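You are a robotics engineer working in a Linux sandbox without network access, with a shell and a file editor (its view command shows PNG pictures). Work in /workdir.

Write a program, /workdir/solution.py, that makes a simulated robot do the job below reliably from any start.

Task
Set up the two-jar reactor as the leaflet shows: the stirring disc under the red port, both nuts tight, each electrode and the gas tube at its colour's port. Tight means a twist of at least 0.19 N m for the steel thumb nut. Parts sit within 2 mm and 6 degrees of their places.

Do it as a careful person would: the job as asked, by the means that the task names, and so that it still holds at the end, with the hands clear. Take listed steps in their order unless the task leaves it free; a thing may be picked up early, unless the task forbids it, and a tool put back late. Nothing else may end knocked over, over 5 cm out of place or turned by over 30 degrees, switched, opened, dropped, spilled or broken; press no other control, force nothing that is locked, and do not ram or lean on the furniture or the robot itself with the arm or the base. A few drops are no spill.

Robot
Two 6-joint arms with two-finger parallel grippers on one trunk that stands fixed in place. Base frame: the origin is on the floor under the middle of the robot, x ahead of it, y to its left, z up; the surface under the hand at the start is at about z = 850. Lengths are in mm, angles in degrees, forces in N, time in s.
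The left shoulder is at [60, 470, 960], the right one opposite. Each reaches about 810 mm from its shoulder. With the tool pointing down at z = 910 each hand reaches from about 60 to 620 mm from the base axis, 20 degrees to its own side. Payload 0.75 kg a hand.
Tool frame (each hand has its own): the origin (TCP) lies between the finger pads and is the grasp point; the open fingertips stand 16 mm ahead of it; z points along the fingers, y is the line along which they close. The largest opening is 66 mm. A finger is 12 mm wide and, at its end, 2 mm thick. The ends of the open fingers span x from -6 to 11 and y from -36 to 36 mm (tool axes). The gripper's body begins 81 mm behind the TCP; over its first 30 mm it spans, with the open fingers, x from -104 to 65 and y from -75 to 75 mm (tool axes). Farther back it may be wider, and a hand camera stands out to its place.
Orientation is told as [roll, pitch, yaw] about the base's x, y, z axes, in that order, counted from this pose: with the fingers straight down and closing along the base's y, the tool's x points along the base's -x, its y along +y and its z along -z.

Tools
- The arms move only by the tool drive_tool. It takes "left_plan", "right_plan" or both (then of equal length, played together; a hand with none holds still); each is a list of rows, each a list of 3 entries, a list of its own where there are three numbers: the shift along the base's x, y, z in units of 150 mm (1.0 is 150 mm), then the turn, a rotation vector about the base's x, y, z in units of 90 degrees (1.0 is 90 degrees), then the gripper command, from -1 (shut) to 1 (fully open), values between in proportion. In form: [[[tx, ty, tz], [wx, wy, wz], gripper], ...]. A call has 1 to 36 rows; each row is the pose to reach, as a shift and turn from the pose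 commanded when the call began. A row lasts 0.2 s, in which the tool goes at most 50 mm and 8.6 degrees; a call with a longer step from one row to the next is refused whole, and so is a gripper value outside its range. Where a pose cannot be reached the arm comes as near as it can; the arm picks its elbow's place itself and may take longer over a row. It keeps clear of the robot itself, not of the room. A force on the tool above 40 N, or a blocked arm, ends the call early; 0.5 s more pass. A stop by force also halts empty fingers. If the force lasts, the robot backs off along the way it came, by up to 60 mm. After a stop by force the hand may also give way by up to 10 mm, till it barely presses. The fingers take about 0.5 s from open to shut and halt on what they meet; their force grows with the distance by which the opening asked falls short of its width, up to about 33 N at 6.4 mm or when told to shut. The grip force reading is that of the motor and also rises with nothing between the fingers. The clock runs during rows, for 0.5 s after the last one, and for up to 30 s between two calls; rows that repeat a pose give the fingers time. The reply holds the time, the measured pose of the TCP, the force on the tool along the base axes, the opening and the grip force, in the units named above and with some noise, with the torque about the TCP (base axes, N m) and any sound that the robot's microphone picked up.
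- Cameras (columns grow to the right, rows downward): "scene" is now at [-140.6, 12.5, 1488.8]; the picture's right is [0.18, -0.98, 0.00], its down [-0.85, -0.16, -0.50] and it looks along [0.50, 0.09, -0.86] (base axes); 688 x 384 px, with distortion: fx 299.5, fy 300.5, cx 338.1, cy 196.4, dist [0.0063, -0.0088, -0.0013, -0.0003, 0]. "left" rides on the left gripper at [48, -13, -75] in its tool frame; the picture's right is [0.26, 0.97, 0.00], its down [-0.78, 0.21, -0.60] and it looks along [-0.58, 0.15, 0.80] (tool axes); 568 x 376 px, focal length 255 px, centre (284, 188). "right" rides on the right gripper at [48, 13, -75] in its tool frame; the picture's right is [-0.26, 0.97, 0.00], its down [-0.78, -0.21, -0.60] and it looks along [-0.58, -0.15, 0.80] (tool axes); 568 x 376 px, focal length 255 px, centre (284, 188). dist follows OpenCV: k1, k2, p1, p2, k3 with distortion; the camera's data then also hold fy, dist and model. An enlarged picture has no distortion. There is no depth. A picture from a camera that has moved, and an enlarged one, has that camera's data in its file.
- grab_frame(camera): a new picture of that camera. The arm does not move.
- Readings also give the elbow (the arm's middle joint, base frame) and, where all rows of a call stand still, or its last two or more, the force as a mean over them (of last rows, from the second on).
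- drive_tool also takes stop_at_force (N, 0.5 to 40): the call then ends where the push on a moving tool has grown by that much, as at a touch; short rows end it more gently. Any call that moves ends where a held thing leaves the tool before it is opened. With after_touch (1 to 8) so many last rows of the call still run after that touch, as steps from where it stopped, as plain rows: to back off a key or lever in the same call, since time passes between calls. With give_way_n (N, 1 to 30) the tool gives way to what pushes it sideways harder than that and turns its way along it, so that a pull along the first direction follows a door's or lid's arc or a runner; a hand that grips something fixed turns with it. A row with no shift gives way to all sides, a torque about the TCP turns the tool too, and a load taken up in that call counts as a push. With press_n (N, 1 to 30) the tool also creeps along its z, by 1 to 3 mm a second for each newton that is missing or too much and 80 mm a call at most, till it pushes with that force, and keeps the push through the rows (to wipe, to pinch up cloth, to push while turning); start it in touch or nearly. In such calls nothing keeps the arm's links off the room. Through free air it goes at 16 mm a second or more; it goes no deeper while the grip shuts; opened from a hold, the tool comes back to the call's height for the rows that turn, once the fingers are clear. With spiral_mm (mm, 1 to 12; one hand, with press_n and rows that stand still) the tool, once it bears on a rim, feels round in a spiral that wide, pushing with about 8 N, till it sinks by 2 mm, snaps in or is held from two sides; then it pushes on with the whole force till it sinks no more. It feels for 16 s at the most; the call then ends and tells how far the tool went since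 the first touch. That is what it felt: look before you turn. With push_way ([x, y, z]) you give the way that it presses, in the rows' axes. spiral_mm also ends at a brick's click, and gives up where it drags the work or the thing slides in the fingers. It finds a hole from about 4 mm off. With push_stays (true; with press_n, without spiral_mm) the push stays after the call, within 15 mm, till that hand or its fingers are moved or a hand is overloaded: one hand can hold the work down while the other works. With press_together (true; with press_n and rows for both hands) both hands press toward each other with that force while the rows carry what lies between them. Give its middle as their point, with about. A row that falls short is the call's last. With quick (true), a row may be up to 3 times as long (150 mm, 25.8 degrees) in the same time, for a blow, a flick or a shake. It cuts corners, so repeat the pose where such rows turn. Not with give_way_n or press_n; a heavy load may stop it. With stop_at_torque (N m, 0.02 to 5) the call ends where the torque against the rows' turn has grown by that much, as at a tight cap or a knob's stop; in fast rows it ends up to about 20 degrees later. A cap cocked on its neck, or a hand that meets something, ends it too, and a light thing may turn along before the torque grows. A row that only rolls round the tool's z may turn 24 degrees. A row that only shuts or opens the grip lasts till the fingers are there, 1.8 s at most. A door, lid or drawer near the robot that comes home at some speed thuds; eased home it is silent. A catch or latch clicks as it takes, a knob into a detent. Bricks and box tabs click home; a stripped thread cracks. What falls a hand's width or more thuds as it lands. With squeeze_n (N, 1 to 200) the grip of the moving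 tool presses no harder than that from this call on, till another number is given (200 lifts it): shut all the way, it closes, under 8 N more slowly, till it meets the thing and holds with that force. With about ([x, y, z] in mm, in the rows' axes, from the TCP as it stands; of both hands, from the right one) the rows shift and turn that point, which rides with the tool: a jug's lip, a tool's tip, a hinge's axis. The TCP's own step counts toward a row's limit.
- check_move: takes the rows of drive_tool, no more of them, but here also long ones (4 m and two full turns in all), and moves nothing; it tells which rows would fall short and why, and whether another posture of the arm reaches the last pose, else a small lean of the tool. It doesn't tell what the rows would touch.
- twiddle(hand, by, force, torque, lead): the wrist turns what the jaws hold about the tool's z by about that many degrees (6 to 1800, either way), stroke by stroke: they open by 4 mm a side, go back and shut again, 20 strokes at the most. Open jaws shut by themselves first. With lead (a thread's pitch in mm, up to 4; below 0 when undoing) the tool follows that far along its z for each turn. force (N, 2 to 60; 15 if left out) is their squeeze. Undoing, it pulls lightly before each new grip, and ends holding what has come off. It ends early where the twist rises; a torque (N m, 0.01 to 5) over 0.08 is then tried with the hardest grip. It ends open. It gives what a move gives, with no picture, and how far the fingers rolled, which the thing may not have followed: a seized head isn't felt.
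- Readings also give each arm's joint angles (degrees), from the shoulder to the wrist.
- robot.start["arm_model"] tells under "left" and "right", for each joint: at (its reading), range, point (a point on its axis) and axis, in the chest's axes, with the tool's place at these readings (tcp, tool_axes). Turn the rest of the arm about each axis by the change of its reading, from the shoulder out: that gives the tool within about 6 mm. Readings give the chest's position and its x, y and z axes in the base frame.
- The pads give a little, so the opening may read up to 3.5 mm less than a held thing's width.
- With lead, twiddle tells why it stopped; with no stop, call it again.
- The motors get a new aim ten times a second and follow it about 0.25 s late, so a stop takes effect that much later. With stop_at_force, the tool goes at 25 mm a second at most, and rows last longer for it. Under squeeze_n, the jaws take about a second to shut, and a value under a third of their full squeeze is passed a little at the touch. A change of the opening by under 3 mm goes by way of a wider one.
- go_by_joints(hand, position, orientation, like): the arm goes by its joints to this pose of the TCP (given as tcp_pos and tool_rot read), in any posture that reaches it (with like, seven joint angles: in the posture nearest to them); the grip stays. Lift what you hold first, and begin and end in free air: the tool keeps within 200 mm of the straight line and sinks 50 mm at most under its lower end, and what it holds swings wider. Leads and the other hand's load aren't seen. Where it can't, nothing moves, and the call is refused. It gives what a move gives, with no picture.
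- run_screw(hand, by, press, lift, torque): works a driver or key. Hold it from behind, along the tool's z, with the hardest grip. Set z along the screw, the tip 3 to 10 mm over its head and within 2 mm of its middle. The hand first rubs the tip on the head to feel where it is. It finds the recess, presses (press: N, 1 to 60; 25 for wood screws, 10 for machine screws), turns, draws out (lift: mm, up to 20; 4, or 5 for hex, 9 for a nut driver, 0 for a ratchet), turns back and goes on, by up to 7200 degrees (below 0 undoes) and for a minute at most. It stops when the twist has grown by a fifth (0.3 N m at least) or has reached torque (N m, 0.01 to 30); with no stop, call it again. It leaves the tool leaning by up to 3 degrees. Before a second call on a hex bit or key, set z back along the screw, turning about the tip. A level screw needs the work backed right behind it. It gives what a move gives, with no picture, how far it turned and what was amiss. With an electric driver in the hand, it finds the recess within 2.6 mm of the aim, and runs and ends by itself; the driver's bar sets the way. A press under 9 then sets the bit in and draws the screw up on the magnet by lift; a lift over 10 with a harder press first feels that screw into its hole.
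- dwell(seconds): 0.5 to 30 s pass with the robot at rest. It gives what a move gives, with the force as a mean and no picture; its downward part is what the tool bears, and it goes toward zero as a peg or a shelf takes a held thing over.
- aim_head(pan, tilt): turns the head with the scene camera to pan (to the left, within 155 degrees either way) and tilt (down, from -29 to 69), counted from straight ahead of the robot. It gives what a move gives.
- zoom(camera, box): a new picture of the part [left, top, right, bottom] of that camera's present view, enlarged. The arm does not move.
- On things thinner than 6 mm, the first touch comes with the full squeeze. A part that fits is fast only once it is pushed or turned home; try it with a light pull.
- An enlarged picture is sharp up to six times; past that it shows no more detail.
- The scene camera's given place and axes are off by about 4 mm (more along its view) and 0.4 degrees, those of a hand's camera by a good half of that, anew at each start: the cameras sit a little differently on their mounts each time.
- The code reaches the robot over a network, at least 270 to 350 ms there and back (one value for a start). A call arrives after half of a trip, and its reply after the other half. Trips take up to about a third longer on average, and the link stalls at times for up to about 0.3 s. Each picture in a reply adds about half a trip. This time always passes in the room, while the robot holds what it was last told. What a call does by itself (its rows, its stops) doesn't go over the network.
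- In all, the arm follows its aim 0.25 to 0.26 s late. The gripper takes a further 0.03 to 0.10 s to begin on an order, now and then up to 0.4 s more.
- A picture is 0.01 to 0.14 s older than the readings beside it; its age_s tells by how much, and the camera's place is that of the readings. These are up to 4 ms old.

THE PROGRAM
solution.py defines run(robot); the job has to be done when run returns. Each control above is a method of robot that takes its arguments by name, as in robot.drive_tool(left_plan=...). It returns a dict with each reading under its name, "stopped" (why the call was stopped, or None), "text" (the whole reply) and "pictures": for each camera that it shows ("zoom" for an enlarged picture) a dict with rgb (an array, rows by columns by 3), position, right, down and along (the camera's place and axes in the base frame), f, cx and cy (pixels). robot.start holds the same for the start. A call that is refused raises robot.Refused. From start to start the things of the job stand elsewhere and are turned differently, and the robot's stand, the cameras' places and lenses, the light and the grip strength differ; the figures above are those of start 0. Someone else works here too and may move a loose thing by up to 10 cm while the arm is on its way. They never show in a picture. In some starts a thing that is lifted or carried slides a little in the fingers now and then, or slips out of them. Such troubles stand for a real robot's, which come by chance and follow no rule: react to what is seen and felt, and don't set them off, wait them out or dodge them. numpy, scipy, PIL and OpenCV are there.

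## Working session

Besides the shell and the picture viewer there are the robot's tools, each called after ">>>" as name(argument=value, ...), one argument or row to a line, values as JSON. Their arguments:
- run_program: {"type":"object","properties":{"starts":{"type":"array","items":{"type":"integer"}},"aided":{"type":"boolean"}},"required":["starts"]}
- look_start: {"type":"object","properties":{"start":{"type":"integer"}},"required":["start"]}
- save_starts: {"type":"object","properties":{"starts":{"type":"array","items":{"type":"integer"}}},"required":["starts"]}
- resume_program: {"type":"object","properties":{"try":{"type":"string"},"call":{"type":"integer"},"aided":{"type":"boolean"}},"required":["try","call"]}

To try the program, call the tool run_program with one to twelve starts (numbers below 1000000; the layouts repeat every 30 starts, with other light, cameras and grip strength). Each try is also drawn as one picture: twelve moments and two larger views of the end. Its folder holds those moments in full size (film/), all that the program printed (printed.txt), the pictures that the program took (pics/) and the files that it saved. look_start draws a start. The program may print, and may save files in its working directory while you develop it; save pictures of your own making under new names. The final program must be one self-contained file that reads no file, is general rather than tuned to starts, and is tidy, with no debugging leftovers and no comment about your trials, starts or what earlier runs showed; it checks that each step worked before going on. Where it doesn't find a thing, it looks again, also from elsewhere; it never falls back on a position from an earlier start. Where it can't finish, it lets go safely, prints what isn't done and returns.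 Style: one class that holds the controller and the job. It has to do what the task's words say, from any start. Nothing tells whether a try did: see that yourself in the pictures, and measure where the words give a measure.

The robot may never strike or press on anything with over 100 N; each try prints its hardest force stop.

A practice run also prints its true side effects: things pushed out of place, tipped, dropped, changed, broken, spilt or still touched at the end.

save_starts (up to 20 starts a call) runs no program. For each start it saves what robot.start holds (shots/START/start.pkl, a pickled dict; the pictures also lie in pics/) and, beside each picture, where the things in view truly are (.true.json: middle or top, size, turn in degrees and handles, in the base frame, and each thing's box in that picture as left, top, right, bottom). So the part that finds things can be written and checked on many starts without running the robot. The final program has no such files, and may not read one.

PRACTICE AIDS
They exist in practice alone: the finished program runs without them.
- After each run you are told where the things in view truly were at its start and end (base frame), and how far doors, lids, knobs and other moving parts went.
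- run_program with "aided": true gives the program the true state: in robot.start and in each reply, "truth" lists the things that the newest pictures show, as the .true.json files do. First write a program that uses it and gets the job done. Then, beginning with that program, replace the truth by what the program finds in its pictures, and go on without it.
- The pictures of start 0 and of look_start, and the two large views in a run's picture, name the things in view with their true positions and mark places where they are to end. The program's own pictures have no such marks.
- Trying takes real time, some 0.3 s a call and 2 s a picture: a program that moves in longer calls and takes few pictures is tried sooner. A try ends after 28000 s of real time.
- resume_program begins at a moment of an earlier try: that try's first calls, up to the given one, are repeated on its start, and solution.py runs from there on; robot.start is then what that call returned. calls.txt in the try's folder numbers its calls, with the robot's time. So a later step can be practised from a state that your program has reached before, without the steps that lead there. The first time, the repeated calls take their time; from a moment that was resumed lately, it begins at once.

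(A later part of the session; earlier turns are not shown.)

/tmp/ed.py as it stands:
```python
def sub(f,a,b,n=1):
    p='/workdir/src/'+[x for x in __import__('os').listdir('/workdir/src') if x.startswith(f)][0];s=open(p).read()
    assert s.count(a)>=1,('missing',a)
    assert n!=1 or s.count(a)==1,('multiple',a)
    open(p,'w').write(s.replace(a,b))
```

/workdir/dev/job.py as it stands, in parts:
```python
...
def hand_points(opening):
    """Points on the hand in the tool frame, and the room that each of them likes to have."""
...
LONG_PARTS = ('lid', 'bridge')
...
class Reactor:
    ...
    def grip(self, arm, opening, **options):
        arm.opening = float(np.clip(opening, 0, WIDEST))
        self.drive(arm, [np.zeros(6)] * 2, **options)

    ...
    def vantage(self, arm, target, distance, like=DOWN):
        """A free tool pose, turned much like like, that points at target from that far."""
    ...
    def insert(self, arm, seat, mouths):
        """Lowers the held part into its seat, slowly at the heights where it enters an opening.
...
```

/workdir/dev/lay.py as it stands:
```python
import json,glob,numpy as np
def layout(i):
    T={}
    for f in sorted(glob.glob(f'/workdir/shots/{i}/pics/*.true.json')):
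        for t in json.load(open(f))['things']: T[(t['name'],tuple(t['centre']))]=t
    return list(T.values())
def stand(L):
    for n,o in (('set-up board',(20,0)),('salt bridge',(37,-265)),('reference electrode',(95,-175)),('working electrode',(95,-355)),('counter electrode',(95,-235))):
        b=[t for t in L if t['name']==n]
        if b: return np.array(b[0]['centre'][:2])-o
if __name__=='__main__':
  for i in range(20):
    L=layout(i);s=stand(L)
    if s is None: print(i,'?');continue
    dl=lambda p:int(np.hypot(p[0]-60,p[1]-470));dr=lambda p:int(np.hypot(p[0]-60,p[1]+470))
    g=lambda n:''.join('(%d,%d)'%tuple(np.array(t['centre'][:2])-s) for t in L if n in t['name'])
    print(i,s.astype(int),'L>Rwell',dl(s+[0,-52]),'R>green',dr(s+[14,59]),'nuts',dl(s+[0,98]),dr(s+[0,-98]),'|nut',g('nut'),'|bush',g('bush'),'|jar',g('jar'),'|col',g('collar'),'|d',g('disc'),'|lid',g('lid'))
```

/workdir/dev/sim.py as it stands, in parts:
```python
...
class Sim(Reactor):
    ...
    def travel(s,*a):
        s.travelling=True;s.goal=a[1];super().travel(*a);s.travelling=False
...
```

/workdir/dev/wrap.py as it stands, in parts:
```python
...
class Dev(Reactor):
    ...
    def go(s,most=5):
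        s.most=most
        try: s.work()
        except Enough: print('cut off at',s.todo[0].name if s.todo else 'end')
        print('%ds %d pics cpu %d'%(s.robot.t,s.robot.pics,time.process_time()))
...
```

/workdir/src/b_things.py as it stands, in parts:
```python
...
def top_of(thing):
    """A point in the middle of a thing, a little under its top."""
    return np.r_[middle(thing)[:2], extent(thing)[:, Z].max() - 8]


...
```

```bash
cd /workdir && sed -n 290,560p src/e_handling.py; cat dev/wrap.py dev/sim.py
```

```text
        name = arm.held.name
        seat = self.line_up(arm, seat, depth)
        if name == 'disc' and depth:
            self.drop_in(arm, seat, depth)
        elif depth:
            self.insert(arm, seat, [depth, SECOND_MOUTH.get(name, depth)])
            self.release(arm)
        else:
            self.glide(arm, shift(z=3) @ seat @ inv(arm.held.pose), 5)
            self.settle(arm, shift(z=-.8) @ seat @ inv(arm.held.pose), 2, 1.2, 3)
            self.release(arm)
        self.loose.append(part(name, seat))
        return self.loose[-1]

    def shift_to(self, way):
        self.take(way)
        return self.set_down(way.arm, self.stand.pose @ way.seat, way.depth)

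    def sighting(self, arm, thing, like):
        """Looks at a part that should sit in the reactor; gives the fit if it shows about there."""
        arm.opening = WIDEST
        cov = (spread((6, 6, .6), 1) if thing.name == 'disc' else
               spread((1.3, 1.3, 2.5), (2, 2, .5)))
        for distance, turn in ((70, 0), (120, 0), (70, 70)):
            distance += 40 * (thing.name in LONG_PARTS)
            self.travel(arm, self.vantage(arm, top_of(thing), distance, spin(Z, turn * DEG) @ like))
            seat, view = self.find_seat(arm, thing.pose, extent(thing))
            found = search([view], [part(thing.name, seat)], point(seat), cov, self.things(thing))
            found.pose = motion(found.step, point(seat)) @ seat
            self.trace('sits_' + thing.name, view, [part(thing.name, found.pose)], found)
            if confirms(thing.name, found):
                return found
        return None

    # ------------------------------------------------------------ the nuts

    def nut_grip(self, arm, seat):
        """The most upright tool pose on a nut that the arm reaches."""
        outward = np.arctan2(*(seat[:2, 3] - arm.base[:2, 3])[::-1])
        for tilt in np.arange(0, 30) * DEG:
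            tool = (shift(*point(seat, z=9.5)) @ spin(Z, outward) @ spin(Y, -tilt) @ DOWN
                    @ shift(z=3.5 - FINGER_TIP))
            if self.joints_for(arm, shift(z=12) @ tool)[2] > JOINT_RANGE[0, 2] + DEG:
                break
        return tool

    def reset_aim(self, arm):
        """Commands the present pose outright, so that the commanded pose is known exactly."""
        pose = arm.read
        turn = Rotation.from_matrix(pose[:3, :3] @ DOWN[:3, :3].T).as_euler('xyz', degrees=True)
        with suppress(self.robot.Refused):
            self.note(self.robot.go_by_joints(
                hand=arm.name, position=list(pose[:3, 3] + arm.shoulder), orientation=list(turn),
                like=self.reply[arm.name + '_joint angles']))
            arm.aim = pose

    def roll(self, arm, angle, pace, **options):
        """Turns the last joint alone to an angle, by pace a row; tells how far, and any stop."""
        start, aim = inverse(arm.read)[5], arm.aim
        turns = np.linspace(0, angle - start, 2 + int(abs(angle - start) / pace))
        stopped = self.drive(arm, [np.r_[0, 0, 0, turn * aim[:3, Z]] for turn in turns], **options)
        turned = inverse(arm.read)[5] - start
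        if stopped:
            back = stepped(straight(arm.aim, aim @ spin(Z, turned)), 30)
            self.drive(arm, [gap(pose, arm.aim) for pose in back])
        return turned, stopped or ''

    def close_on_nut(self, arm, tool, angle, opening):
        """Rolls the open hand to an angle a little above a tool pose, sinks to it and grips."""
        rest = self.joints_for(arm, tool)[5]
        self.glide(arm, shift(z=7) @ tool @ spin(Z, inverse(arm.read)[5] - rest), 8)
        self.roll(arm, angle, 23 * DEG)
        goal = tool @ spin(Z, angle - rest)
        self.trace('back', gap(self.tool(arm), goal), arm.twist)
        self.settle(arm, goal, 1., 1.5, 4)
        self.grip(arm, opening)
        self.trace('gripped', gap(self.tool(arm), goal), arm.width, arm.force)
        if arm.width < GRIPS['nut'].width - 3:
            raise Trouble('the fingers missed the nut on its stud')

    def tighten(self, arm):
        """Turns the gripped nut by small steps till it is tight; gives the twist that it bore."""
        step = np.r_[0, 0, 0, 2.5 * DEG * arm.aim[:3, Z]]
        borne = last = 0
        for count in range(24):
            stopped = self.drive(arm, [step] * 3)
            borne, last = max(borne, min(last, arm.twist)), arm.twist
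            self.trace('tight', inverse(arm.read)[5] / DEG, arm.twist, stopped)
            if stopped or borne > 1.3 * TIGHT or (count > 9 and borne < .1):
                break
        self.drive(arm, [-step])
        return borne

    def screw_on(self, nut):
        """Runs a nut that sits on its stud down to the lid, stroke by stroke, and tightens it."""
        arm = min(self.arms, key=lambda arm: norm(arm.base[:2, 3] - nut.pose[:2, 3]))
        seen = self.sighting(arm, nut, self.nut_grip(arm, nut.pose))
        if not seen:
            raise Trouble('the nut is not seen on its stud')
        seat = shift(*seen.pose[:2, 3], POST_TOP + LID_TOP)
        height = np.clip(seen.pose[Z, 3] - seat[Z, 3], 0, NUT_DROP)
        tool = self.nut_grip(arm, seat)
        swing = min(1.6 * np.arcsin(6 / max(lean(tool @ DOWN), 6)), 140 * DEG)
        wide, soft = GRIPS['nut'].width + 18, GRIPS['nut'].width - 4.5
        arm.opening = wide
        self.travel(arm, shift(z=height + 20) @ tool)
        self.reset_aim(arm)
        self.trace('screw', arm.name, lean(tool @ DOWN), height)
        self.checkpoint()
        borne = 0
        for _ in range(int((height + 3) / PITCH * np.pi / swing) + 2):
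            self.close_on_nut(arm, shift(z=height) @ tool, -swing, soft)
            turned, stopped = self.roll(arm, swing, 18 * DEG, stop_at_torque=.15)
            height = max(height - PITCH * turned / (2 * np.pi), 0)
            nut.pose = shift(*nut.pose[:2, 3], seat[Z, 3] + height)
            self.trace('turned', turned / DEG, height, gap(self.tool(arm), tool)[:3], arm.twist, arm.force, stopped[-90:-50])
            self.grip(arm, wide)
            if 'torque' in stopped:
                self.close_on_nut(arm, shift(z=height) @ tool, -30 * DEG, 0)
                borne = self.tighten(arm)
                self.grip(arm, wide)
                if borne > TIGHT:
                    break
        self.glide(arm, shift(z=25) @ self.tool(arm), 8)
        if borne < TIGHT:
            raise Trouble('the nut does not get tight')
        nut.pose = shift(*nut.pose[:2, 3], seat[Z, 3])
        seen = self.sighting(arm, nut, tool)
        if not seen or seen.step[Z] > 2:
            raise Trouble('the nut is not seen down on the lid')

    # ------------------------------------------------------------ the job

    def make_room(self):
        """Moves the small parts that the growing reactor would shut in."""
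        for thing in [b for b in self.loose if b.name in ('nut', 'bushing')]:
            steps = [s for s in self.todo if s.name == thing.name]
            cost = min(self.plan(thing, [step], self.terrain(thing, self.scene_at(step))).cost
                       for step in steps)
            if cost > AWKWARD:
                way = self.detour(thing, steps[-1])
                if way.cost + 10 < cost:
                    self.shift_to(way)

    def accept(self, arm, thing, seat):
        """Checks by a picture that a part sits in its seat, and counts it to the reactor."""
        seen = self.sighting(arm, thing, self.tool(arm))
        if thing.name == 'disc':
            if not seen:
                print('The disc was let go inside its jar, but is not seen to lie flat.')
        elif not seen:
            self.forget(thing)
            raise Trouble('the %s is not seen in its place' % thing.name)
        elif abs(seen.step[:3]).max() > 2.5 or norm(seen.step[3:5]) > 5 * DEG:
            thing.pose = seen.pose
            raise Trouble('the %s does not sit right' % thing.name)
        self.loose = [b for b in self.loose if b is not thing]
        self.placed.append(part(thing.name, self.stand.pose @ seat))

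    def put_in(self, step):
        """Fetches a part, by way of a better place if it lies awkwardly, and seats it."""
        seat = self.stand.pose @ step.seat
        if self.missing(step.name) and step.name != 'disc' and norm(seat[:2, 3] - self.lost_at) < 40:
            arm = min(self.arms, key=lambda arm: norm(arm.base[:2, 3] - seat[:2, 3]))
            with suppress(Trouble):
                self.loose.append(part(step.name, seat))
                wish = self.wish
                return self.accept(arm, self.loose[-1], step.seat)
            self.wish = wish
        self.look_for([step.name])
        if self.missing(step.name):
            raise Trouble('a %s is not found' % step.name)
        self.pull_out()
        things = [b for b in self.loose if b.name == step.name]
        things = [b for b in things if norm(b.pose[:3, 3] - seat[:3, 3]) < 20] or things
        way = min((self.plan(thing, [step]) for thing in things), key=lambda way: way.cost)
        if step.name == 'disc' and lean(way.thing.pose) > 5:
            way.cost += 2 * AWKWARD
        if way.cost > AWKWARD:
            other = min((self.detour(thing, step) for thing in things), key=lambda way: way.cost)
            if other.cost + 10 < way.cost:
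                way = self.plan(self.shift_to(other), [step])
        if way.cost == np.inf:
            raise Trouble('there is no way to take the ' + step.name)
        self.accept(way.arm, self.shift_to(way), way.seat)

    def let_go(self):
        """Empties the hands: what they hold goes back to where it was taken from."""
        for arm in self.arms:
            if arm.held:
                self.grip(arm, 0)
                if fits(arm.held.name, arm.width):
                    with suppress(Trouble, self.robot.Refused):
                        self.set_down(arm, *arm.source)
            if arm.held:
                if fits(arm.held.name, arm.width):
                    with suppress(Trouble, self.robot.Refused):
                        self.lay_down(arm)
                self.forget(*moved([arm.held], self.tool(arm)))
                self.release(arm)

    def lay_down(self, arm):
        """Lowers the held part to the freest of the spare spots, however it lies in the hand."""
        thing, = moved([arm.held], self.tool(arm))
        foot = np.r_[middle(thing)[:2], extent(thing)[:, Z].min()]
        tools = shift(*(np.c_[SPARE_SPOTS, np.ones(len(SPARE_SPOTS))] - foot).T) @ self.tool(arm)
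        room = clearance(self.terrain(), carry(tools, extent(arm.held))).min(1)
        costs = self.posture_cost(arm, tools, arm.width, self.terrain()) - 5 * room
        self.travel(arm, tools[costs.argmin()], 20)

    def persist(self, action, *arguments):
        """Does something, and after a mishap again, each time a little differently."""
        for attempt in range(ATTEMPTS):
            self.unrest = 5 * attempt
            try:
                return action(*arguments)
            except (Trouble, self.robot.Refused) as trouble:
                print('Mishap: %s.' % trouble)
                self.trace('trouble', trouble)
                self.let_go()
        raise Trouble('%d attempts have failed' % ATTEMPTS)

    def survey(self):
        """Finds the board, calibrates the arms and finds the parts."""
        self.find_stand()
        for arm in self.arms:
            self.persist(self.calibrate, arm)
        self.persist(self.look_for, LOOKS, False)
        self.unknown = []

    def work(self):
        """Does the steps of the leaflet in their order."""
        doing = 'finding the parts'
        try:
            self.survey()
            with suppress(Trouble):
                self.persist(self.pull_out)
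                self.persist(self.make_room)
            while self.todo:
                doing = 'placing the ' + self.todo[0].name
                self.persist(self.put_in, self.todo[0])
                self.step_done()
                if self.todo.pop(0).name == 'nut':
                    doing = 'tightening the nut'
                    self.persist(self.screw_on, self.placed[-1])
            print('The reactor is set up.')
        except (Trouble, self.robot.Refused) as trouble:
            print('Stopped while %s: %s.' % (doing, trouble))
            print('Not done:', ', '.join(step.name for step in self.todo))
        for arm in self.arms:
            with suppress(Trouble, self.robot.Refused):
                self.park(arm)

    def trace(self, *items):
        pass

    def checkpoint(self):
        pass

    def step_done(self):
        pass


def run(robot):
    Reactor(robot).work()
import sys,pickle,time,os
sys.path.insert(0,'/workdir/dev')
from job import *
import job,lay
np.set_printoptions(precision=1,suppress=True,linewidth=250,floatmode='fixed')
NAMES={'cell jar':'jar','stirring disc':'disc','sealing collar':'collar','cell lid':'lid','steel thumb nut':'nut','bushing':'bushing','working electrode':'red','reference electrode':'green','counter electrode':'yellow','gas tube':'blue','salt bridge':'bridge'}
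class Proxy:
    def __init__(s,robot): s.r=robot;s.start=robot.start;s.Refused=robot.Refused;s.n=0;s.truth={};s.f=open('calls.log','w');s.t=0;s.pics=0;s.keep(robot.start)
    def keep(s,r):
        s.now=r.get('truth') or []
        if isinstance(s.now,dict): s.now=s.now.get('things',[])
        for t in s.now: s.truth[(t['name'],tuple(np.round(np.array(t['centre'])/1)))]=t
    def __getattr__(s,k):
        def call(**kw):
            s.n+=1;r=getattr(s.r,k)(**kw);s.keep(r);s.t=r.get('time_s',s.t);s.pics+=bool(r.get('pictures'))
            print(s.n,s.t,k,{a:(len(b) if 'plan' in a else b) for a,b in kw.items()},r['stopped'],'|',' / '.join(l for l in r['text'].split('\n') if not l.startswith(('left_','right_','chest','head','time_s')))[:600],file=s.f,flush=True)
            return r
        return call
def fmt(x):
    if isinstance(x,np.ndarray):
        if x.shape==(6,): x=x*[1,1,1,57.3,57.3,57.3]
        if x.shape==(4,4): x=np.r_[x[:3,3],Rotation.from_matrix(x[:3,:3]).as_euler('xyz',degrees=True)]
        return '['+' '.join('%.1f'%v for v in x.ravel())+']'
    if isinstance(x,Record) and hasattr(x,'score'): return 'sc %.2f n %d %s'%(x.score,x.count,fmt(x.step))
    if isinstance(x,float): return '%.2f'%x
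    return str(x)
def overlay(view,bodies,others=()):
    img=view.rgb.copy()
    for u in project(view,contour(view,bodies,others)[0]): cv2.circle(img,(int(u[0]*16),int(u[1]*16)),12,(255,0,255),-1,cv2.LINE_AA,4)
    return img
class Enough(Exception): pass
class Dev(Reactor):
    def __init__(s,robot,state=None):
        s.log=open('log.txt','w');os.makedirs('ov',exist_ok=True);s.views=[]
        if state is None: super().__init__(Proxy(robot))
        else:
            s.robot=Proxy(robot);d=pickle.load(open(state,'rb'));s.robot.n=d.pop('n');s.robot.start=d.pop('start');s.__dict__.update(d);s.ground=piled(np.full(CELLS,TABLE,np.float32),[s.board,s.shades[1],*[body('base',[tube(105,-110,-50),tube(70,-50,60)],arm.base) for arm in s.arms]])
    def go(s,most=5):
        s.most=most
        try: s.work()
        except Enough: print('cut off at',s.todo[0].name if s.todo else 'end')
        print('%ds %d pics cpu %d'%(s.robot.t,s.robot.pics,time.process_time()))
    def let_go(s):
        s.most-=1
        if s.most<0 or s.robot.t>2600: raise Enough()
        super().let_go()
    def checkpoint(s):
        d={k:v for k,v in s.__dict__.items() if k not in('robot','log','views','ground')};d['mapped']=(None,None);d['n']=s.robot.n;d['start']=s.robot.start
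        pickle.dump(d,open('ck%d.pkl'%s.robot.n,'wb'));s.trace('checkpoint')
    def trace(s,tag,*items):
        items=list(items)
        if items and hasattr(items[0],'rgb'):
            v,b=items[:2];items=items[2:];cv2.imwrite('ov/%03d_%s.jpg'%(s.robot.n,tag),overlay(v,b)[...,::-1],[1,90])
            s.views.append(dict(n=s.robot.n,tag=tag,pose=v.pose,focal=v.focal,centre=v.centre,covers=v.covers,bodies=[(x.name,x.pose) for x in b]));pickle.dump(s.views,open('views.pkl','wb'))
        print(s.robot.n,'%.0fs'%s.robot.t,tag,*map(fmt,items),file=s.log,flush=True)
        if tag=='trouble': s.truth_now(*NAMES.values(),'jar stand')
    def look(s,arm):
        v=super().look(arm);s.trace('look',v,s.landmarks(),arm.name[0],v.found);return v
    def true_parts(s,origin):
        out=[]
        for t in s.robot.truth.values():
            if t['name'] in NAMES:
                n=NAMES[t['name']];c=np.array(t['centre'])-origin;h=skin(SHAPES[n],8)[:,2].max()
                T=shift(c[0],c[1],t['foot_top_z'][0]-856 if not t['tilt'] else c[2]-h/2)@spin(Z,(t['yaw']+90)*DEG if n in LONG_PARTS else 0)
                if not any(b.name==n and norm(b.pose[:2,3]-T[:2,3])<6 for b in out): out.append(part(n,T))
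        return out
    def step_done(s):
        if not hasattr(s,'org'): return
        s.truth_now(s.todo[0].name,'jar stand');s.checkpoint()
    def survey(s):
        super().survey()
        if not s.robot.truth: return
        s.org=np.r_[lay.stand(list(s.robot.truth.values())),856];T=s.true_parts(s.org);out=[];s.truths=list(s.robot.truth.values())
        for b in s.loose:
            t=min([x for x in T if x.name==b.name] or [b],key=lambda x:norm(middle(x)-middle(b)));e=norm(middle(t)[:2]-middle(b)[:2])
            if e>2.5 or t is b or 2<lean(b.pose): out.append('%s(%d,%d):%.0fmm,%.0fdeg'%(b.name,*b.pose[:2,3],e,lean(b.pose)))
        print('survey %ds %d pics cpu %d'%(s.robot.t,s.robot.pics,time.process_time()),'missing',[n for n in LOOKS if s.missing(n)],*out)
        s.checkpoint()
    def truth_now(s,*names):
        if not hasattr(s,'org'): return
        s.trace('truth',[(NAMES.get(t['name'],t['name']),fmt(np.array(t['centre'])-s.org),t['tilt']) for t in s.robot.now if NAMES.get(t['name'],t['name']) in names])
"""A crude kinematic stand-in for the robot with perfect vision: exercises the code paths and the planner."""
from wrap import *
import traceback
from lay import layout,stand
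def perfect(*a,**k): return Record(step=np.zeros(6),cov=spread(.3,.1),score=.9,count=200)
job.search=job.fit=perfect;job.FRICTION_LAG=np.zeros(6)
job.matched=lambda view,thing,others,doubt:Record(**vars(perfect()),pose=thing.pose)
job.convincing=lambda *a:True
class Refused(Exception): pass
class Rob:
    Refused=Refused
    def __init__(s,i,owner): s.start=pickle.load(open(f'/workdir/shots/{i}/start.pkl','rb'));s.o=owner;s.n=0;s.t=0;s.pics=0
    def reply(s,stopped=None):
        r=dict(s.start);r['stopped']=stopped;s.n+=1
        for a in s.o.arms:
            r[a.name+'_tcp_pos']=a.true[:3,3]+a.shoulder;r[a.name+'_tool_rot']=Rotation.from_matrix(a.true[:3,:3]@DOWN[:3,:3].T).as_euler('xyz',degrees=True);r[a.name+'_grip_width']=a.w
            r[a.name+'_wrist_torque']=-a.true[:3,2]*(.4 if s.o.turns>6 else 0)
        return r
    def drive_tool(s,**k):
        stopped=None
        for a in s.o.arms:
            if a.name+'_plan' in k:
                R=k[a.name+'_plan'];assert 1<=len(R)<=36;prev=a.true;s.t+=.9+.2*len(R)
                for t,w,g in R:
                    T=nudged(a.true,np.r_[np.array(t)*150,np.array(w)*90*DEG]);d=gap(T,prev);prev=T
                    if not(norm(d[:3])<=50 and (norm(d[3:])<=8.6*DEG or (norm(d[3:])<24*DEG and norm(d[:3])<1e-6))): raise Refused('step %s'%fmt(d))
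                    q=inverse(T)
                    if (q<JOINT_RANGE[0]-.09).any() or (q>JOINT_RANGE[1]+.02).any(): s.o.note_once('range %s'%np.round(q/DEG))
                    if s.o.travelling:
                        P=hand_points(a.w)[0]
                        if a.held: P=np.r_[P,carry(a.held.pose,skin(a.held.solids,8))]
                        c=clearance(s.o.terrain(),carry(a.base@T,P))
                        if c.min()<0: s.o.note_once('touch at %s pt %s -> %s from %s to %s in %s'%(fmt(a.base@T),fmt(P[c.argmin()]),fmt(carry(a.base@T,P)[c.argmin()]),fmt(a.base@a.true),fmt(s.o.goal),'/'.join(f.name for f in traceback.extract_stack()[-9:-4])))
                if a.held:
                    low=(a.base@T@a.held.pose)[2,3]
                    if s.o.floor is not None and low<s.o.floor: T=shift(z=s.o.floor-low)@T
                a.true=T;a.w=max((g+1)*33,s.o.wmin)
                if 'stop_at_torque' in k:
                    s.o.turns+=abs(Rotation.from_rotvec(np.array(R[1][1])*90*DEG).magnitude())*(len(R)-1)/6.283
                    if s.o.turns>6: stopped='torque'
        return s.reply(stopped)
    def go_by_joints(s,hand,position,orientation,like): return s.reply()
class Sim(Reactor):
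    show=()
    def __init__(s,i):
        s.floor=None;s.wmin=0;s.turns=0;s.travelling=False;s.noted=-9;s.i=i
        super().__init__(Rob(i%20,s));s.org,L=pickle.load(open('/workdir/dev/db.pkl','rb'))[i];s.loose=[part(*x) for x in L]
        for arm in s.arms: arm.base=shift(*arm.shoulder-s.org);arm.true=arm.read=shift(270,30*arm.side,210)@DOWN;arm.parked=True;arm.w=66
        bases=[body('base',[tube(105,-110,-50),tube(70,-50,60)],arm.base) for arm in s.arms]
        s.ground=piled(s.ground,[s.board,s.shades[1],*bases]);s.unknown=[]
        s.spots=free_ground(s.terrain(things=[s.stand]),16,6)+12*UP;s.likely=np.ones(len(s.spots));s.wish=s.likely.copy()
    def survey(s): pass
    def look_for(s,*a): pass
    def let_go(s): raise KeyboardInterrupt
    def note_once(s,m):
        if s.robot.n>s.noted+3: print('   !',s.robot.n,s.todo[0].name if s.todo else '',m)
        s.noted=s.robot.n
    def travel(s,*a):
        s.travelling=True;s.goal=a[1];super().travel(*a);s.travelling=False
    def picture(s,arm,*a): s.robot.pics+=1;return s.aimed(arm,view_of(s.robot.start['pictures'][arm.name],None))
    def take(s,way): s.wmin=GRIPS[way.thing.name].width-1;s.floor=None;super().take(way)
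    def pull_out(s): s.wmin=0;super().pull_out()
    def screw_on(s,nut): s.wmin=25;s.turns=0;super().screw_on(nut);s.turns=0
    def look(s,arm): return s.picture(arm)
    def insert(s,arm,seat,m): s.floor=seat[2,3];super().insert(arm,seat,m);s.floor=None
    def trace(s,*a):
        if a[0]=='plan': s.plans.append('%s:%s%d%s/%d'%(a[1][:3],a[2][0],a[3],'s%d'%a[7] if a[7] else '',a[4]))
        if a[0]=='pull': s.plans.append('pull%d'%min(a[3],999))
        if a[0] in s.show: print(s.robot.n,*[fmt(x) for x in a if not hasattr(x,'rgb')])
if __name__=='__main__':
    for i in sys.argv[1:]:
        t=time.process_time();s=Sim(int(i));s.plans=[];print('==',i,s.org[:2]);
        try: s.work()
        except KeyboardInterrupt: pass
        print(' '.join(s.plans),'| calls',s.robot.n,'pics',s.robot.pics,'t %d cpu %d'%(s.robot.t,time.process_time()-t),flush=True)
```

```bash
cd /workdir/dev && cat ed.py mk.py && python3 - <<'E'
from ed import sub
sub('d', """        terrain = self.terrain()
        points = hand_points(max(arm.opening, arm.width))[0]
        if arm.held:""", """        if not arm.held and arm.opening < arm.width - 3:
            self.grip(arm, arm.opening)
        terrain = self.terrain()
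        points = hand_points(max(arm.opening, arm.width))[0]
        if arm.held:""")
sub('d', "swing = np.linspace(first, last, 3 + int(abs(last - first).max() / .06))", "swing = np.linspace(first, last, max(10, int(abs(last - first).max() / .05)))")
sub('e', """            distance += 40 * (thing.name in LONG_PARTS)
            self.travel(arm, self.vantage(arm, top_of(thing), distance, spin""", """            distance += 40 * (thing.name in (*LONG_PARTS, 'disc'))
            self.travel(arm, self.vantage(arm, top_of(thing), distance, spin""")
E
python3 mk.py; (timeout 280 python3 sim.py 13 3 > /tmp/s1.txt 2>&1 &  timeout 280 python3 sim.py 15 0 > /tmp/s2.txt 2>&1; wait); cat /tmp/s1.txt /tmp/s2.txt
```

```text
def sub(f,a,b,n=1):
    p='/workdir/src/'+[x for x in __import__('os').listdir('/workdir/src') if x.startswith(f)][0];s=open(p).read()
    assert s.count(a)>=1,('missing',a)
    assert n!=1 or s.count(a)==1,('multiple',a)
    open(p,'w').write(s.replace(a,b))
import glob,sys
open('/workdir/dev/job.py','w').write(''.join(open(f).read() for f in sorted(glob.glob('/workdir/src/*.py'))))
== 13 [435.0  10.0]
The reactor is set up.
nut:l25/5 nut:l50s-4/200 jar:l30/4 jar:l10/0 dis:l10/0 col:l30/4 col:l10/0 lid:r-25/8 nut:l10/0 nut:r15/1 bus:l15/1 bus:l10/0 bus:r15/1 gre:r25/15 gre:l-40/12 red:r-50/11 yel:r25/2 blu:r35/7 bri:r-45/9 | calls 584 pics 154 t 1073 cpu 78
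== 3 [385.0 -40.0]
The reactor is set up.
pull3 pull4 pull3 nut:r-10/1 jar:l35/5 jar:l15/1 dis:l15/1 col:l35/5 col:l15/1 lid:r10/0 nut:l25/2 nut:l40/17 bus:l15/1 bus:l10/0 bus:r-15/2 gre:r30/4 red:r30/4 yel:r10/0 blu:r-10/0 bri:r25/3 | calls 564 pics 154 t 1030 cpu 68
== 15 [435.0 -40.0]
The reactor is set up.
pull4 pull3 pull2 pull4 nut:r25s-8/19 bus:r40s20/25 bus:r35s8/46 jar:l40/7 jar:l20/2 dis:l20/1 col:l40/7 col:l20/1 lid:r-20/2 nut:l-30/4 nut:r10/1 bus:l25/2 bus:l20/1 bus:r5/0 gre:r-35/15 red:r30/8 yel:r15/1 blu:r-20/2 bri:r-35/5 | calls 608 pics 170 t 1132 cpu 99
== 0 [285.0  10.0]
The reactor is set up.
pull4 pull2 nut:r-20/10 jar:l10/0 jar:l0/0 dis:l0/0 col:l15/1 col:l0/0 lid:r10/0 nut:l5/0 nut:r10/0 bus:l0/0 bus:l10/0 bus:r-20/2 gre:r30/4 red:r30/4 yel:r5/0 blu:r-10/0 bri:r20/2 | calls 559 pics 150 t 1004 cpu 62
```

```bash
cd /workdir && cat > solution.py <<'E'
import sys
sys.path.insert(0,'/workdir/dev')
from wrap import *
def run(robot):
    Dev(robot).go()
E
cp -r src src_bak2
```

```text
(no output)
```

>>> run_program(
  starts=[0,1,2,3,4,13,15,19],
  aided=true,
)

```text
start 0: the program ran to its end; ended at 1549 s after 878 calls; force stops 0; side effects: none; picture: runs/026_start0/film.png
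truly, at the start (base frame, mm): cell jar middle [257.0, 287.0, 891.0], turned -3.0 degrees; sealing collar middle [342.0, 473.0, 857.0], turned 102.0 degrees; cell jar middle [341.0, 171.0, 891.0], turned 94.0 degrees; sealing collar middle [386.0, 379.0, 863.0], turned -17.0 degrees; stirring disc middle [323.0, 330.0, 861.0], turned 68.0 degrees; cell lid middle [243.0, -255.0, 861.0], turned -90.0 degrees; bushing middle [329.0, 226.0, 865.0], turned 105.0 degrees; bushing middle [214.0, 59.0, 865.0], turned 155.0 degrees; working electrode middle [380.0, -345.0, 912.0], turned -90.0 degrees; reference electrode middle [380.0, -165.0, 912.0], turned -90.0 degrees; counter electrode middle [380.0, -225.0, 912.0], turned -90.0 degrees; gas tube middle [380.0, -285.0, 915.0], turned -90.0 degrees; salt bridge middle [322.0, -255.0, 930.0], turned -90.0 degrees; steel thumb nut middle [368.0, 107.0, 862.0], turned 74.0 degrees; steel thumb nut middle [387.0, -117.0, 862.0], turned -25.0 degrees; set-up board middle [305.0, 10.0, 891.0], turned -90.0 degrees
truly, at the end (base frame, mm): cell jar middle [285.0, -41.0, 905.0], turned -63.0 degrees; sealing collar middle [285.0, -41.0, 940.0], turned -63.0 degrees; cell jar middle [284.0, 62.0, 905.0], turned 153.0 degrees; sealing collar middle [285.0, 62.0, 940.0], turned 29.0 degrees; stirring disc middle [280.0, 60.0, 879.0], turned 71.0 degrees; cell lid middle [285.0, 11.0, 953.0], turned -90.0 degrees; bushing middle [298.0, 71.0, 958.0], turned 113.0 degrees; bushing middle [270.0, 71.0, 958.0], turned 158.0 degrees; bushing middle [270.0, -47.0, 958.0], turned 23.0 degrees; working electrode middle [269.0, 71.0, 946.0], turned -156.0 degrees; reference electrode middle [297.0, 71.0, 946.0], turned -29.0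 degrees; counter electrode middle [270.0, -46.0, 946.0], turned -45.0 degrees; gas tube middle [298.0, -48.0, 940.0], turned -15.0 degrees; salt bridge middle [284.0, 11.0, 955.0], turned -89.0 degrees; steel thumb nut middle [283.0, 109.0, 965.0], turned -166.0 degrees; steel thumb nut middle [284.0, -87.0, 965.0], turned 40.0 degrees
survey 111s 36 pics cpu 61 missing []
The reactor is set up.
1548s 187 pics cpu 249

start 1: the program ran to its end; ended at 1901 s after 1142 calls; force stops 0; side effects: none; picture: runs/026_start1/film.png
truly, at the start (base frame, mm): cell jar middle [378.0, 298.0, 891.0], turned -40.0 degrees; sealing collar middle [379.0, 439.0, 863.0], turned 55.0 degrees; cell jar middle [491.0, 229.0, 891.0], turned -28.0 degrees; sealing collar middle [524.0, 431.0, 863.0], turned 49.0 degrees; stirring disc middle [446.0, 349.0, 861.0], turned 126.0 degrees; cell lid middle [393.0, -205.0, 861.0], turned -90.0 degrees; bushing middle [378.0, 191.0, 865.0], turned 80.0 degrees; bushing middle [349.0, -6.0, 865.0], turned -178.0 degrees; working electrode middle [530.0, -295.0, 912.0], turned -90.0 degrees; reference electrode middle [530.0, -115.0, 912.0], turned -90.0 degrees; counter electrode middle [530.0, -175.0, 912.0], turned -90.0 degrees; gas tube middle [530.0, -235.0, 915.0], turned -90.0 degrees; salt bridge middle [472.0, -205.0, 930.0], turned -90.0 degrees; steel thumb nut middle [530.0, 165.0, 862.0], turned -90.0 degrees; steel thumb nut middle [525.0, -55.0, 862.0], turned -80.0 degrees; jar stand middle [435.0, 60.0, 913.0], turned -90.0 degrees
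truly, at the end (base frame, mm): cell jar middle [441.0, 8.0, 905.0], turned -132.0 degrees; cell jar middle [442.0, 112.0, 905.0], turned 45.0 degrees; stirring disc middle [433.0, 108.0, 879.0], turned 52.0 degrees; cell lid middle [443.0, 61.0, 953.0], turned -91.0 degrees; bushing middle [430.0, 119.0, 958.0], turned 24.0 degrees; bushing middle [457.0, 120.0, 958.0], turned 67.0 degrees; bushing middle [427.0, 1.0, 958.0], turned 112.0 degrees; working electrode middle [429.0, 119.0, 946.0], turned -64.0 degrees; reference electrode middle [457.0, 120.0, 946.0], turned -15.0 degrees; counter electrode middle [427.0, 1.0, 946.0], turned -157.0 degrees; gas tube middle [456.0, 1.0, 940.0], turned 179.0 degrees; salt bridge middle [443.0, 60.0, 955.0], turned -91.0 degrees; steel thumb nut middle [443.0, 158.0, 965.0], turned -96.0 degrees; steel thumb nut middle [441.0, -38.0, 965.0], turned -55.0 degrees; notebook middle [480.0, -645.0, 856.0], turned -94.0 degrees
survey 115s 46 pics cpu 55 missing []
Mishap: the disc is not where it was.
The reactor is set up.
1901s 222 pics cpu 305

start 2: the program ran to its end; ended at 1670 s after 861 calls; force stops 0; side effects: none; picture: runs/026_start2/film.png
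truly, at the start (base frame, mm): cell jar middle [357.0, 190.0, 891.0], turned -90.0 degrees; sealing collar middle [339.0, 317.0, 863.0], turned 94.0 degrees; cell jar middle [455.0, 190.0, 891.0], turned -90.0 degrees; sealing collar middle [431.0, 302.0, 863.0], turned -114.0 degrees; stirring disc middle [383.0, 408.0, 858.0], turned 29.0 degrees; cell lid middle [369.0, -293.0, 861.0], turned 91.0 degrees; bushing middle [454.0, -19.0, 864.0], turned -96.0 degrees; bushing middle [309.0, 107.0, 865.0], turned 59.0 degrees; working electrode middle [480.0, -345.0, 912.0], turned -90.0 degrees; reference electrode middle [480.0, -165.0, 912.0], turned -90.0 degrees; counter electrode middle [480.0, -225.0, 912.0], turned -90.0 degrees; gas tube middle [480.0, -285.0, 915.0], turned -90.0 degrees; salt bridge middle [422.0, -255.0, 930.0], turned -90.0 degrees; steel thumb nut middle [480.0, 115.0, 862.0], turned -90.0 degrees; jar stand middle [385.0, 10.0, 913.0], turned -90.0 degrees; set-up board middle [405.0, 10.0, 891.0], turned -90.0 degrees
truly, at the end (base frame, mm): cell jar middle [387.0, -42.0, 905.0], turned -151.0 degrees; sealing collar middle [388.0, 61.0, 940.0], turned 167.0 degrees; cell jar middle [387.0, 62.0, 905.0], turned -30.0 degrees; sealing collar middle [387.0, -43.0, 940.0], turned 141.0 degrees; stirring disc middle [389.0, 61.0, 879.0], turned -132.0 degrees; cell lid middle [387.0, 11.0, 953.0], turned -90.0 degrees; bushing middle [374.0, 70.0, 958.0], turned 58.0 degrees; bushing middle [402.0, 70.0, 958.0], turned -60.0 degrees; counter electrode middle [480.0, -225.0, 912.0], turned -90.0 degrees; gas tube middle [480.0, -285.0, 915.0], turned -90.0 degrees; salt bridge middle [422.0, -255.0, 930.0], turned -90.0 degrees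; steel thumb nut middle [388.0, 108.0, 965.0], turned 172.0 degrees; steel thumb nut middle [386.0, -88.0, 965.0], turned -113.0 degrees; notebook middle [430.0, -695.0, 856.0], turned -94.0 degrees
survey 310s 91 pics cpu 196 missing [] disc(0,399):3mm,17deg bushing(78,-27):2mm,90deg
Mishap: there is no way to take the bushing.
Mishap: there is no way to take the bushing.
Mishap: there is no way to take the bushing.
Mishap: there is no way to take the bushing.
Mishap: there is no way to take the bushing.
Stopped while placing the bushing: 5 attempts have failed.
Not done: bushing, green, red, yellow, blue, bridge
1669s 211 pics cpu 460

start 3: the program ran to its end; ended at 1083 s after 583 calls; force stops 0; side effects: none; picture: runs/026_start3/film.png
truly, at the start (base frame, mm): cell jar middle [357.0, 140.0, 891.0], turned -90.0 degrees; sealing collar middle [460.0, 226.0, 863.0], turned 175.0 degrees; cell jar middle [447.0, 149.0, 891.0], turned 96.0 degrees; sealing collar middle [379.0, 401.0, 857.0], turned -96.0 degrees; stirring disc middle [422.0, 288.0, 861.0], turned 31.0 degrees; cell lid middle [356.0, -339.0, 861.0], turned 75.0 degrees; bushing middle [301.0, 221.0, 865.0], turned 172.0 degrees; bushing middle [307.0, 136.0, 865.0], turned -84.0 degrees; working electrode middle [480.0, -395.0, 912.0], turned -90.0 degrees; reference electrode middle [480.0, -215.0, 912.0], turned -90.0 degrees; counter electrode middle [480.0, -275.0, 912.0], turned -90.0 degrees; gas tube middle [480.0, -335.0, 915.0], turned -90.0 degrees; salt bridge middle [422.0, -305.0, 930.0], turned -90.0 degrees; steel thumb nut middle [471.0, 46.0, 862.0], turned -104.0 degrees; steel thumb nut middle [480.0, -145.0, 862.0], turned -90.0 degrees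; set-up board middle [405.0, -40.0, 891.0], turned -90.0 degrees
truly, at the end (base frame, mm): cell jar middle [421.0, -72.0, 905.0], turned -156.0 degrees; cell jar middle [406.0, 30.0, 905.0], turned 45.0 degrees; sealing collar middle [406.0, 31.0, 940.0], turned 170.0 degrees; stirring disc middle [407.0, 32.0, 879.0], turned -21.0 degrees; cell lid middle [414.0, -21.0, 953.0], turned -82.0 degrees; bushing middle [301.0, 221.0, 865.0], turned 172.0 degrees; bushing middle [307.0, 136.0, 865.0], turned -84.0 degrees; working electrode middle [480.0, -395.0, 912.0], turned -90.0 degrees; reference electrode middle [480.0, -215.0, 912.0], turned -90.0 degrees; counter electrode middle [480.0, -275.0, 912.0], turned -90.0 degrees; gas tube middle [480.0, -335.0, 915.0], turned -90.0 degrees; salt bridge middle [422.0, -305.0, 930.0], turned -90.0 degrees; steel thumb nut middle [471.0, 46.0, 862.0], turned -104.0 degrees; steel thumb nut middle [399.0, 76.0, 965.0], turned -15.0 degrees; notebook middle [430.0, -745.0, 856.0], turned -94.0 degrees
survey 110s 37 pics cpu 59 missing [] disc(37,331):3mm,0deg
Mishap: the nut does not get tight.
Mishap: the fingers missed the nut on its stud.
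Mishap: the nut is not seen on its stud.
Mishap: the nut is not seen on its stud.
Mishap: the nut is not seen on its stud.
Stopped while tightening the nut: 5 attempts have failed.
Not done: nut, bushing, bushing, bushing, green, red, yellow, blue, bridge
1083s 135 pics cpu 199

start 4: the program ran to its end; ended at 1803 s after 967 calls; force stops 0; side effects: none; picture: runs/026_start4/film.png
truly, at the start (base frame, mm): cell jar middle [369.0, 182.0, 891.0], turned -70.0 degrees; sealing collar middle [334.0, 334.0, 863.0], turned 36.0 degrees; cell jar middle [474.0, 200.0, 891.0], turned -5.0 degrees; sealing collar middle [395.0, 482.0, 857.0], turned 54.0 degrees; cell lid middle [352.0, -318.0, 861.0], turned 98.0 degrees; bushing middle [396.0, -151.0, 865.0], turned -89.0 degrees; bushing middle [485.0, 288.0, 865.0], turned -88.0 degrees; working electrode middle [480.0, -345.0, 912.0], turned -90.0 degrees; reference electrode middle [480.0, -165.0, 912.0], turned -90.0 degrees; counter electrode middle [480.0, -225.0, 912.0], turned -90.0 degrees; gas tube middle [480.0, -285.0, 915.0], turned -90.0 degrees; salt bridge middle [422.0, -255.0, 930.0], turned -90.0 degrees; steel thumb nut middle [480.0, 115.0, 862.0], turned -90.0 degrees; steel thumb nut middle [480.0, -95.0, 862.0], turned -90.0 degrees; set-up board middle [405.0, 10.0, 891.0], turned -90.0 degrees; jar stand middle [385.0, 10.0, 913.0], turned -90.0 degrees
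truly, at the end (base frame, mm): cell jar middle [389.0, -42.0, 905.0], turned -132.0 degrees; sealing collar middle [389.0, -42.0, 940.0], turned -71.0 degrees; cell jar middle [391.0, 61.0, 905.0], turned 54.0 degrees; sealing collar middle [391.0, 61.0, 940.0], turned 126.0 degrees; cell lid middle [390.0, 9.0, 953.0], turned -91.0 degrees; bushing middle [378.0, 69.0, 958.0], turned -98.0 degrees; bushing middle [405.0, 68.0, 958.0], turned -158.0 degrees; working electrode middle [377.0, 69.0, 946.0], turned -136.0 degrees; reference electrode middle [405.0, 68.0, 946.0], turned -45.0 degrees; counter electrode middle [375.0, -49.0, 946.0], turned -30.0 degrees; gas tube middle [403.0, -51.0, 940.0], turned 164.0 degrees; salt bridge middle [390.0, 9.0, 955.0], turned -91.0 degrees; steel thumb nut middle [393.0, 107.0, 965.0], turned -132.0 degrees; steel thumb nut middle [388.0, -89.0, 965.0], turned -40.0 degrees; notebook middle [430.0, -695.0, 856.0], turned -94.0 degrees
truly, parts that move: stirring speed knob turns from 0 (shut) to 280 (open) degrees: 0 at the start, 0 to 0 on the way, 0 at the end
survey 107s 32 pics cpu 56 missing [] disc(39,317):3mm,0deg
The reactor is set up.
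1802s 196 pics cpu 269

start 13: the program ran to its end; ended at 772 s after 407 calls; force stops 0; side effects: none; picture: runs/026_start13/film.png
truly, at the start (base frame, mm): cell jar middle [407.0, 190.0, 891.0], turned -90.0 degrees; sealing collar middle [449.0, 304.0, 863.0], turned -91.0 degrees; cell jar middle [492.0, 195.0, 891.0], turned 100.0 degrees; sealing collar middle [377.0, 387.0, 863.0], turned -51.0 degrees; cell lid middle [373.0, -244.0, 861.0], turned -88.0 degrees; bushing middle [547.0, 174.0, 865.0], turned -1.0 degrees; bushing middle [352.0, 222.0, 865.0], turned 48.0 degrees; bushing middle [370.0, -50.0, 865.0], turned -140.0 degrees; working electrode middle [530.0, -345.0, 912.0], turned -90.0 degrees; reference electrode middle [530.0, -165.0, 912.0], turned -90.0 degrees; counter electrode middle [530.0, -225.0, 912.0], turned -90.0 degrees; gas tube middle [530.0, -285.0, 915.0], turned -90.0 degrees; salt bridge middle [472.0, -255.0, 930.0], turned -90.0 degrees; steel thumb nut middle [507.0, 17.0, 862.0], turned -87.0 degrees; notebook middle [480.0, -695.0, 856.0], turned -94.0 degrees; jar stand middle [435.0, 10.0, 913.0], turned -90.0 degrees
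truly, at the end (base frame, mm): cell jar middle [436.0, -42.0, 905.0], turned -151.0 degrees; sealing collar middle [436.0, -42.0, 940.0], turned 164.0 degrees; cell jar middle [437.0, 61.0, 905.0], turned 41.0 degrees; sealing collar middle [437.0, 61.0, 940.0], turned -112.0 degrees; stirring disc middle [438.0, 61.0, 879.0], turned 179.0 degrees; cell lid middle [437.0, 9.0, 953.0], turned -91.0 degrees; bushing middle [547.0, 174.0, 865.0], turned -1.0 degrees; bushing middle [352.0, 222.0, 865.0], turned 48.0 degrees; bushing middle [370.0, -50.0, 865.0], turned -140.0 degrees; working electrode middle [530.0, -345.0, 912.0], turned -90.0 degrees; reference electrode middle [530.0, -165.0, 912.0], turned -90.0 degrees; gas tube middle [530.0, -285.0, 915.0], turned -90.0 degrees; salt bridge middle [472.0, -255.0, 930.0], turned -90.0 degrees; steel thumb nut middle [437.0, 108.0, 965.0], turned -104.0 degrees; notebook middle [480.0, -695.0, 856.0], turned -94.0 degrees
survey 88s 27 pics cpu 42 missing [] collar(14,296):3mm,0deg
Mishap: there is no way to take the nut.
Mishap: there is no way to take the nut.
Mishap: there is no way to take the nut.
Mishap: there is no way to take the nut.
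Mishap: there is no way to take the nut.
Stopped while placing the nut: 5 attempts have failed.
Not done: nut, bushing, bushing, bushing, green, red, yellow, blue, bridge
771s 94 pics cpu 209

start 15: the program ran to its end; ended at 2015 s after 1127 calls; force stops 0; side effects: none; picture: runs/026_start15/film.png
truly, at the start (base frame, mm): cell jar middle [422.0, 159.0, 891.0], turned 121.0 degrees; sealing collar middle [408.0, 427.0, 857.0], turned -87.0 degrees; cell jar middle [505.0, 140.0, 891.0], turned -90.0 degrees; sealing collar middle [518.0, 322.0, 863.0], turned 13.0 degrees; stirring disc middle [448.0, 237.0, 861.0], turned -150.0 degrees; cell lid middle [427.0, -287.0, 861.0], turned -89.0 degrees; bushing middle [605.0, -197.0, 859.0], turned -18.0 degrees; bushing middle [497.0, 208.0, 865.0], turned -35.0 degrees; working electrode middle [530.0, -395.0, 912.0], turned -90.0 degrees; reference electrode middle [530.0, -215.0, 912.0], turned -90.0 degrees; counter electrode middle [530.0, -275.0, 912.0], turned -90.0 degrees; gas tube middle [530.0, -335.0, 915.0], turned -90.0 degrees; salt bridge middle [472.0, -305.0, 930.0], turned -90.0 degrees; steel thumb nut middle [507.0, 78.0, 862.0], turned -42.0 degrees; jar stand middle [435.0, -40.0, 913.0], turned -90.0 degrees; notebook middle [480.0, -745.0, 856.0], turned -94.0 degrees
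truly, at the end (base frame, mm): cell jar middle [435.0, -91.0, 905.0], turned 46.0 degrees; sealing collar middle [435.0, 13.0, 940.0], turned 169.0 degrees; cell jar middle [434.0, 13.0, 905.0], turned -179.0 degrees; sealing collar middle [436.0, -91.0, 940.0], turned -92.0 degrees; stirring disc middle [437.0, 30.0, 884.0], turned 175.0 degrees; cell lid middle [434.0, -38.0, 953.0], turned -90.0 degrees; bushing middle [421.0, 20.0, 958.0], turned -119.0 degrees; bushing middle [449.0, 21.0, 958.0], turned -112.0 degrees; bushing middle [421.0, -97.0, 958.0], turned 114.0 degrees; working electrode middle [421.0, 20.0, 946.0], turned -147.0 degrees; reference electrode middle [448.0, 21.0, 946.0], turned -59.0 degrees; counter electrode middle [421.0, -98.0, 946.0], turned -45.0 degrees; gas tube middle [449.0, -97.0, 940.0], turned -153.0 degrees; salt bridge middle [435.0, -39.0, 955.0], turned -90.0 degrees; steel thumb nut middle [433.0, 60.0, 965.0], turned 18.0 degrees; steel thumb nut middle [435.0, -136.0, 965.0], turned 63.0 degrees
truly, parts that move: stirring speed knob turns from 0 (shut) to 280 (open) degrees: 0 at the start, 0 to 0 on the way, 0 at the end
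survey 161s 46 pics cpu 63 missing [] disc(12,280):3mm,0deg bushing(62,251):3mm,0deg
Mishap: the nut has gone from under the hand.
Mishap: row 1 steps farther than a row can; nothing moved.
Mishap: row 1 steps farther than a row can; nothing moved.
Mishap: row 1 steps farther than a row can; nothing moved.
Mishap: row 1 steps farther than a row can; nothing moved.
The disc was let go inside its jar, but is not seen to lie flat.
The reactor is set up.
2015s 233 pics cpu 369

start 19: the program ran to its end; ended at 1748 s after 994 calls; force stops 0; side effects: none; picture: runs/026_start19/film.png
truly, at the start (base frame, mm): cell jar middle [257.0, 240.0, 891.0], turned -90.0 degrees; sealing collar middle [257.0, 335.0, 863.0], turned -90.0 degrees; cell jar middle [369.0, 277.0, 891.0], turned -160.0 degrees; sealing collar middle [381.0, 439.0, 863.0], turned 15.0 degrees; stirring disc middle [282.0, 457.0, 858.0], turned -171.0 degrees; cell lid middle [243.0, -205.0, 861.0], turned -90.0 degrees; bushing middle [387.0, 110.0, 868.0], turned -90.0 degrees; bushing middle [203.0, 311.0, 865.0], turned -36.0 degrees; bushing middle [205.0, 113.0, 865.0], turned -40.0 degrees; working electrode middle [380.0, -295.0, 912.0], turned -90.0 degrees; reference electrode middle [380.0, -115.0, 912.0], turned -90.0 degrees; counter electrode middle [380.0, -175.0, 912.0], turned -90.0 degrees; gas tube middle [380.0, -235.0, 915.0], turned -90.0 degrees; salt bridge middle [322.0, -205.0, 930.0], turned -90.0 degrees; steel thumb nut middle [370.0, 206.0, 862.0], turned 12.0 degrees; steel thumb nut middle [458.0, -103.0, 856.0], turned 169.0 degrees
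truly, at the end (base frame, mm): cell jar middle [285.0, 6.0, 905.0], turned -46.0 degrees; sealing collar middle [285.0, 5.0, 940.0], turned -48.0 degrees; cell jar middle [286.0, 110.0, 905.0], turned -101.0 degrees; sealing collar middle [286.0, 110.0, 940.0], turned 56.0 degrees; stirring disc middle [301.0, 103.0, 884.0], turned -82.0 degrees; cell lid middle [286.0, 59.0, 953.0], turned -91.0 degrees; bushing middle [300.0, 117.0, 958.0], turned -156.0 degrees; bushing middle [272.0, 119.0, 958.0], turned 21.0 degrees; bushing middle [270.0, 0.0, 958.0], turned -68.0 degrees; working electrode middle [272.0, 119.0, 946.0], turned -125.0 degrees; reference electrode middle [301.0, 117.0, 946.0], turned -94.0 degrees; counter electrode middle [270.0, 0.0, 946.0], turned -26.0 degrees; gas tube middle [298.0, -1.0, 940.0], turned 166.0 degrees; salt bridge middle [286.0, 58.0, 955.0], turned -91.0 degrees; steel thumb nut middle [287.0, 156.0, 965.0], turned -97.0 degrees; steel thumb nut middle [283.0, -40.0, 965.0], turned 18.0 degrees
survey 135s 31 pics cpu 61 missing [] disc(-2,396):1mm,19deg
The disc was let go inside its jar, but is not seen to lie flat.
Mishap: the bushing has gone from under the hand.
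The reactor is set up.
1747s 195 pics cpu 309
```

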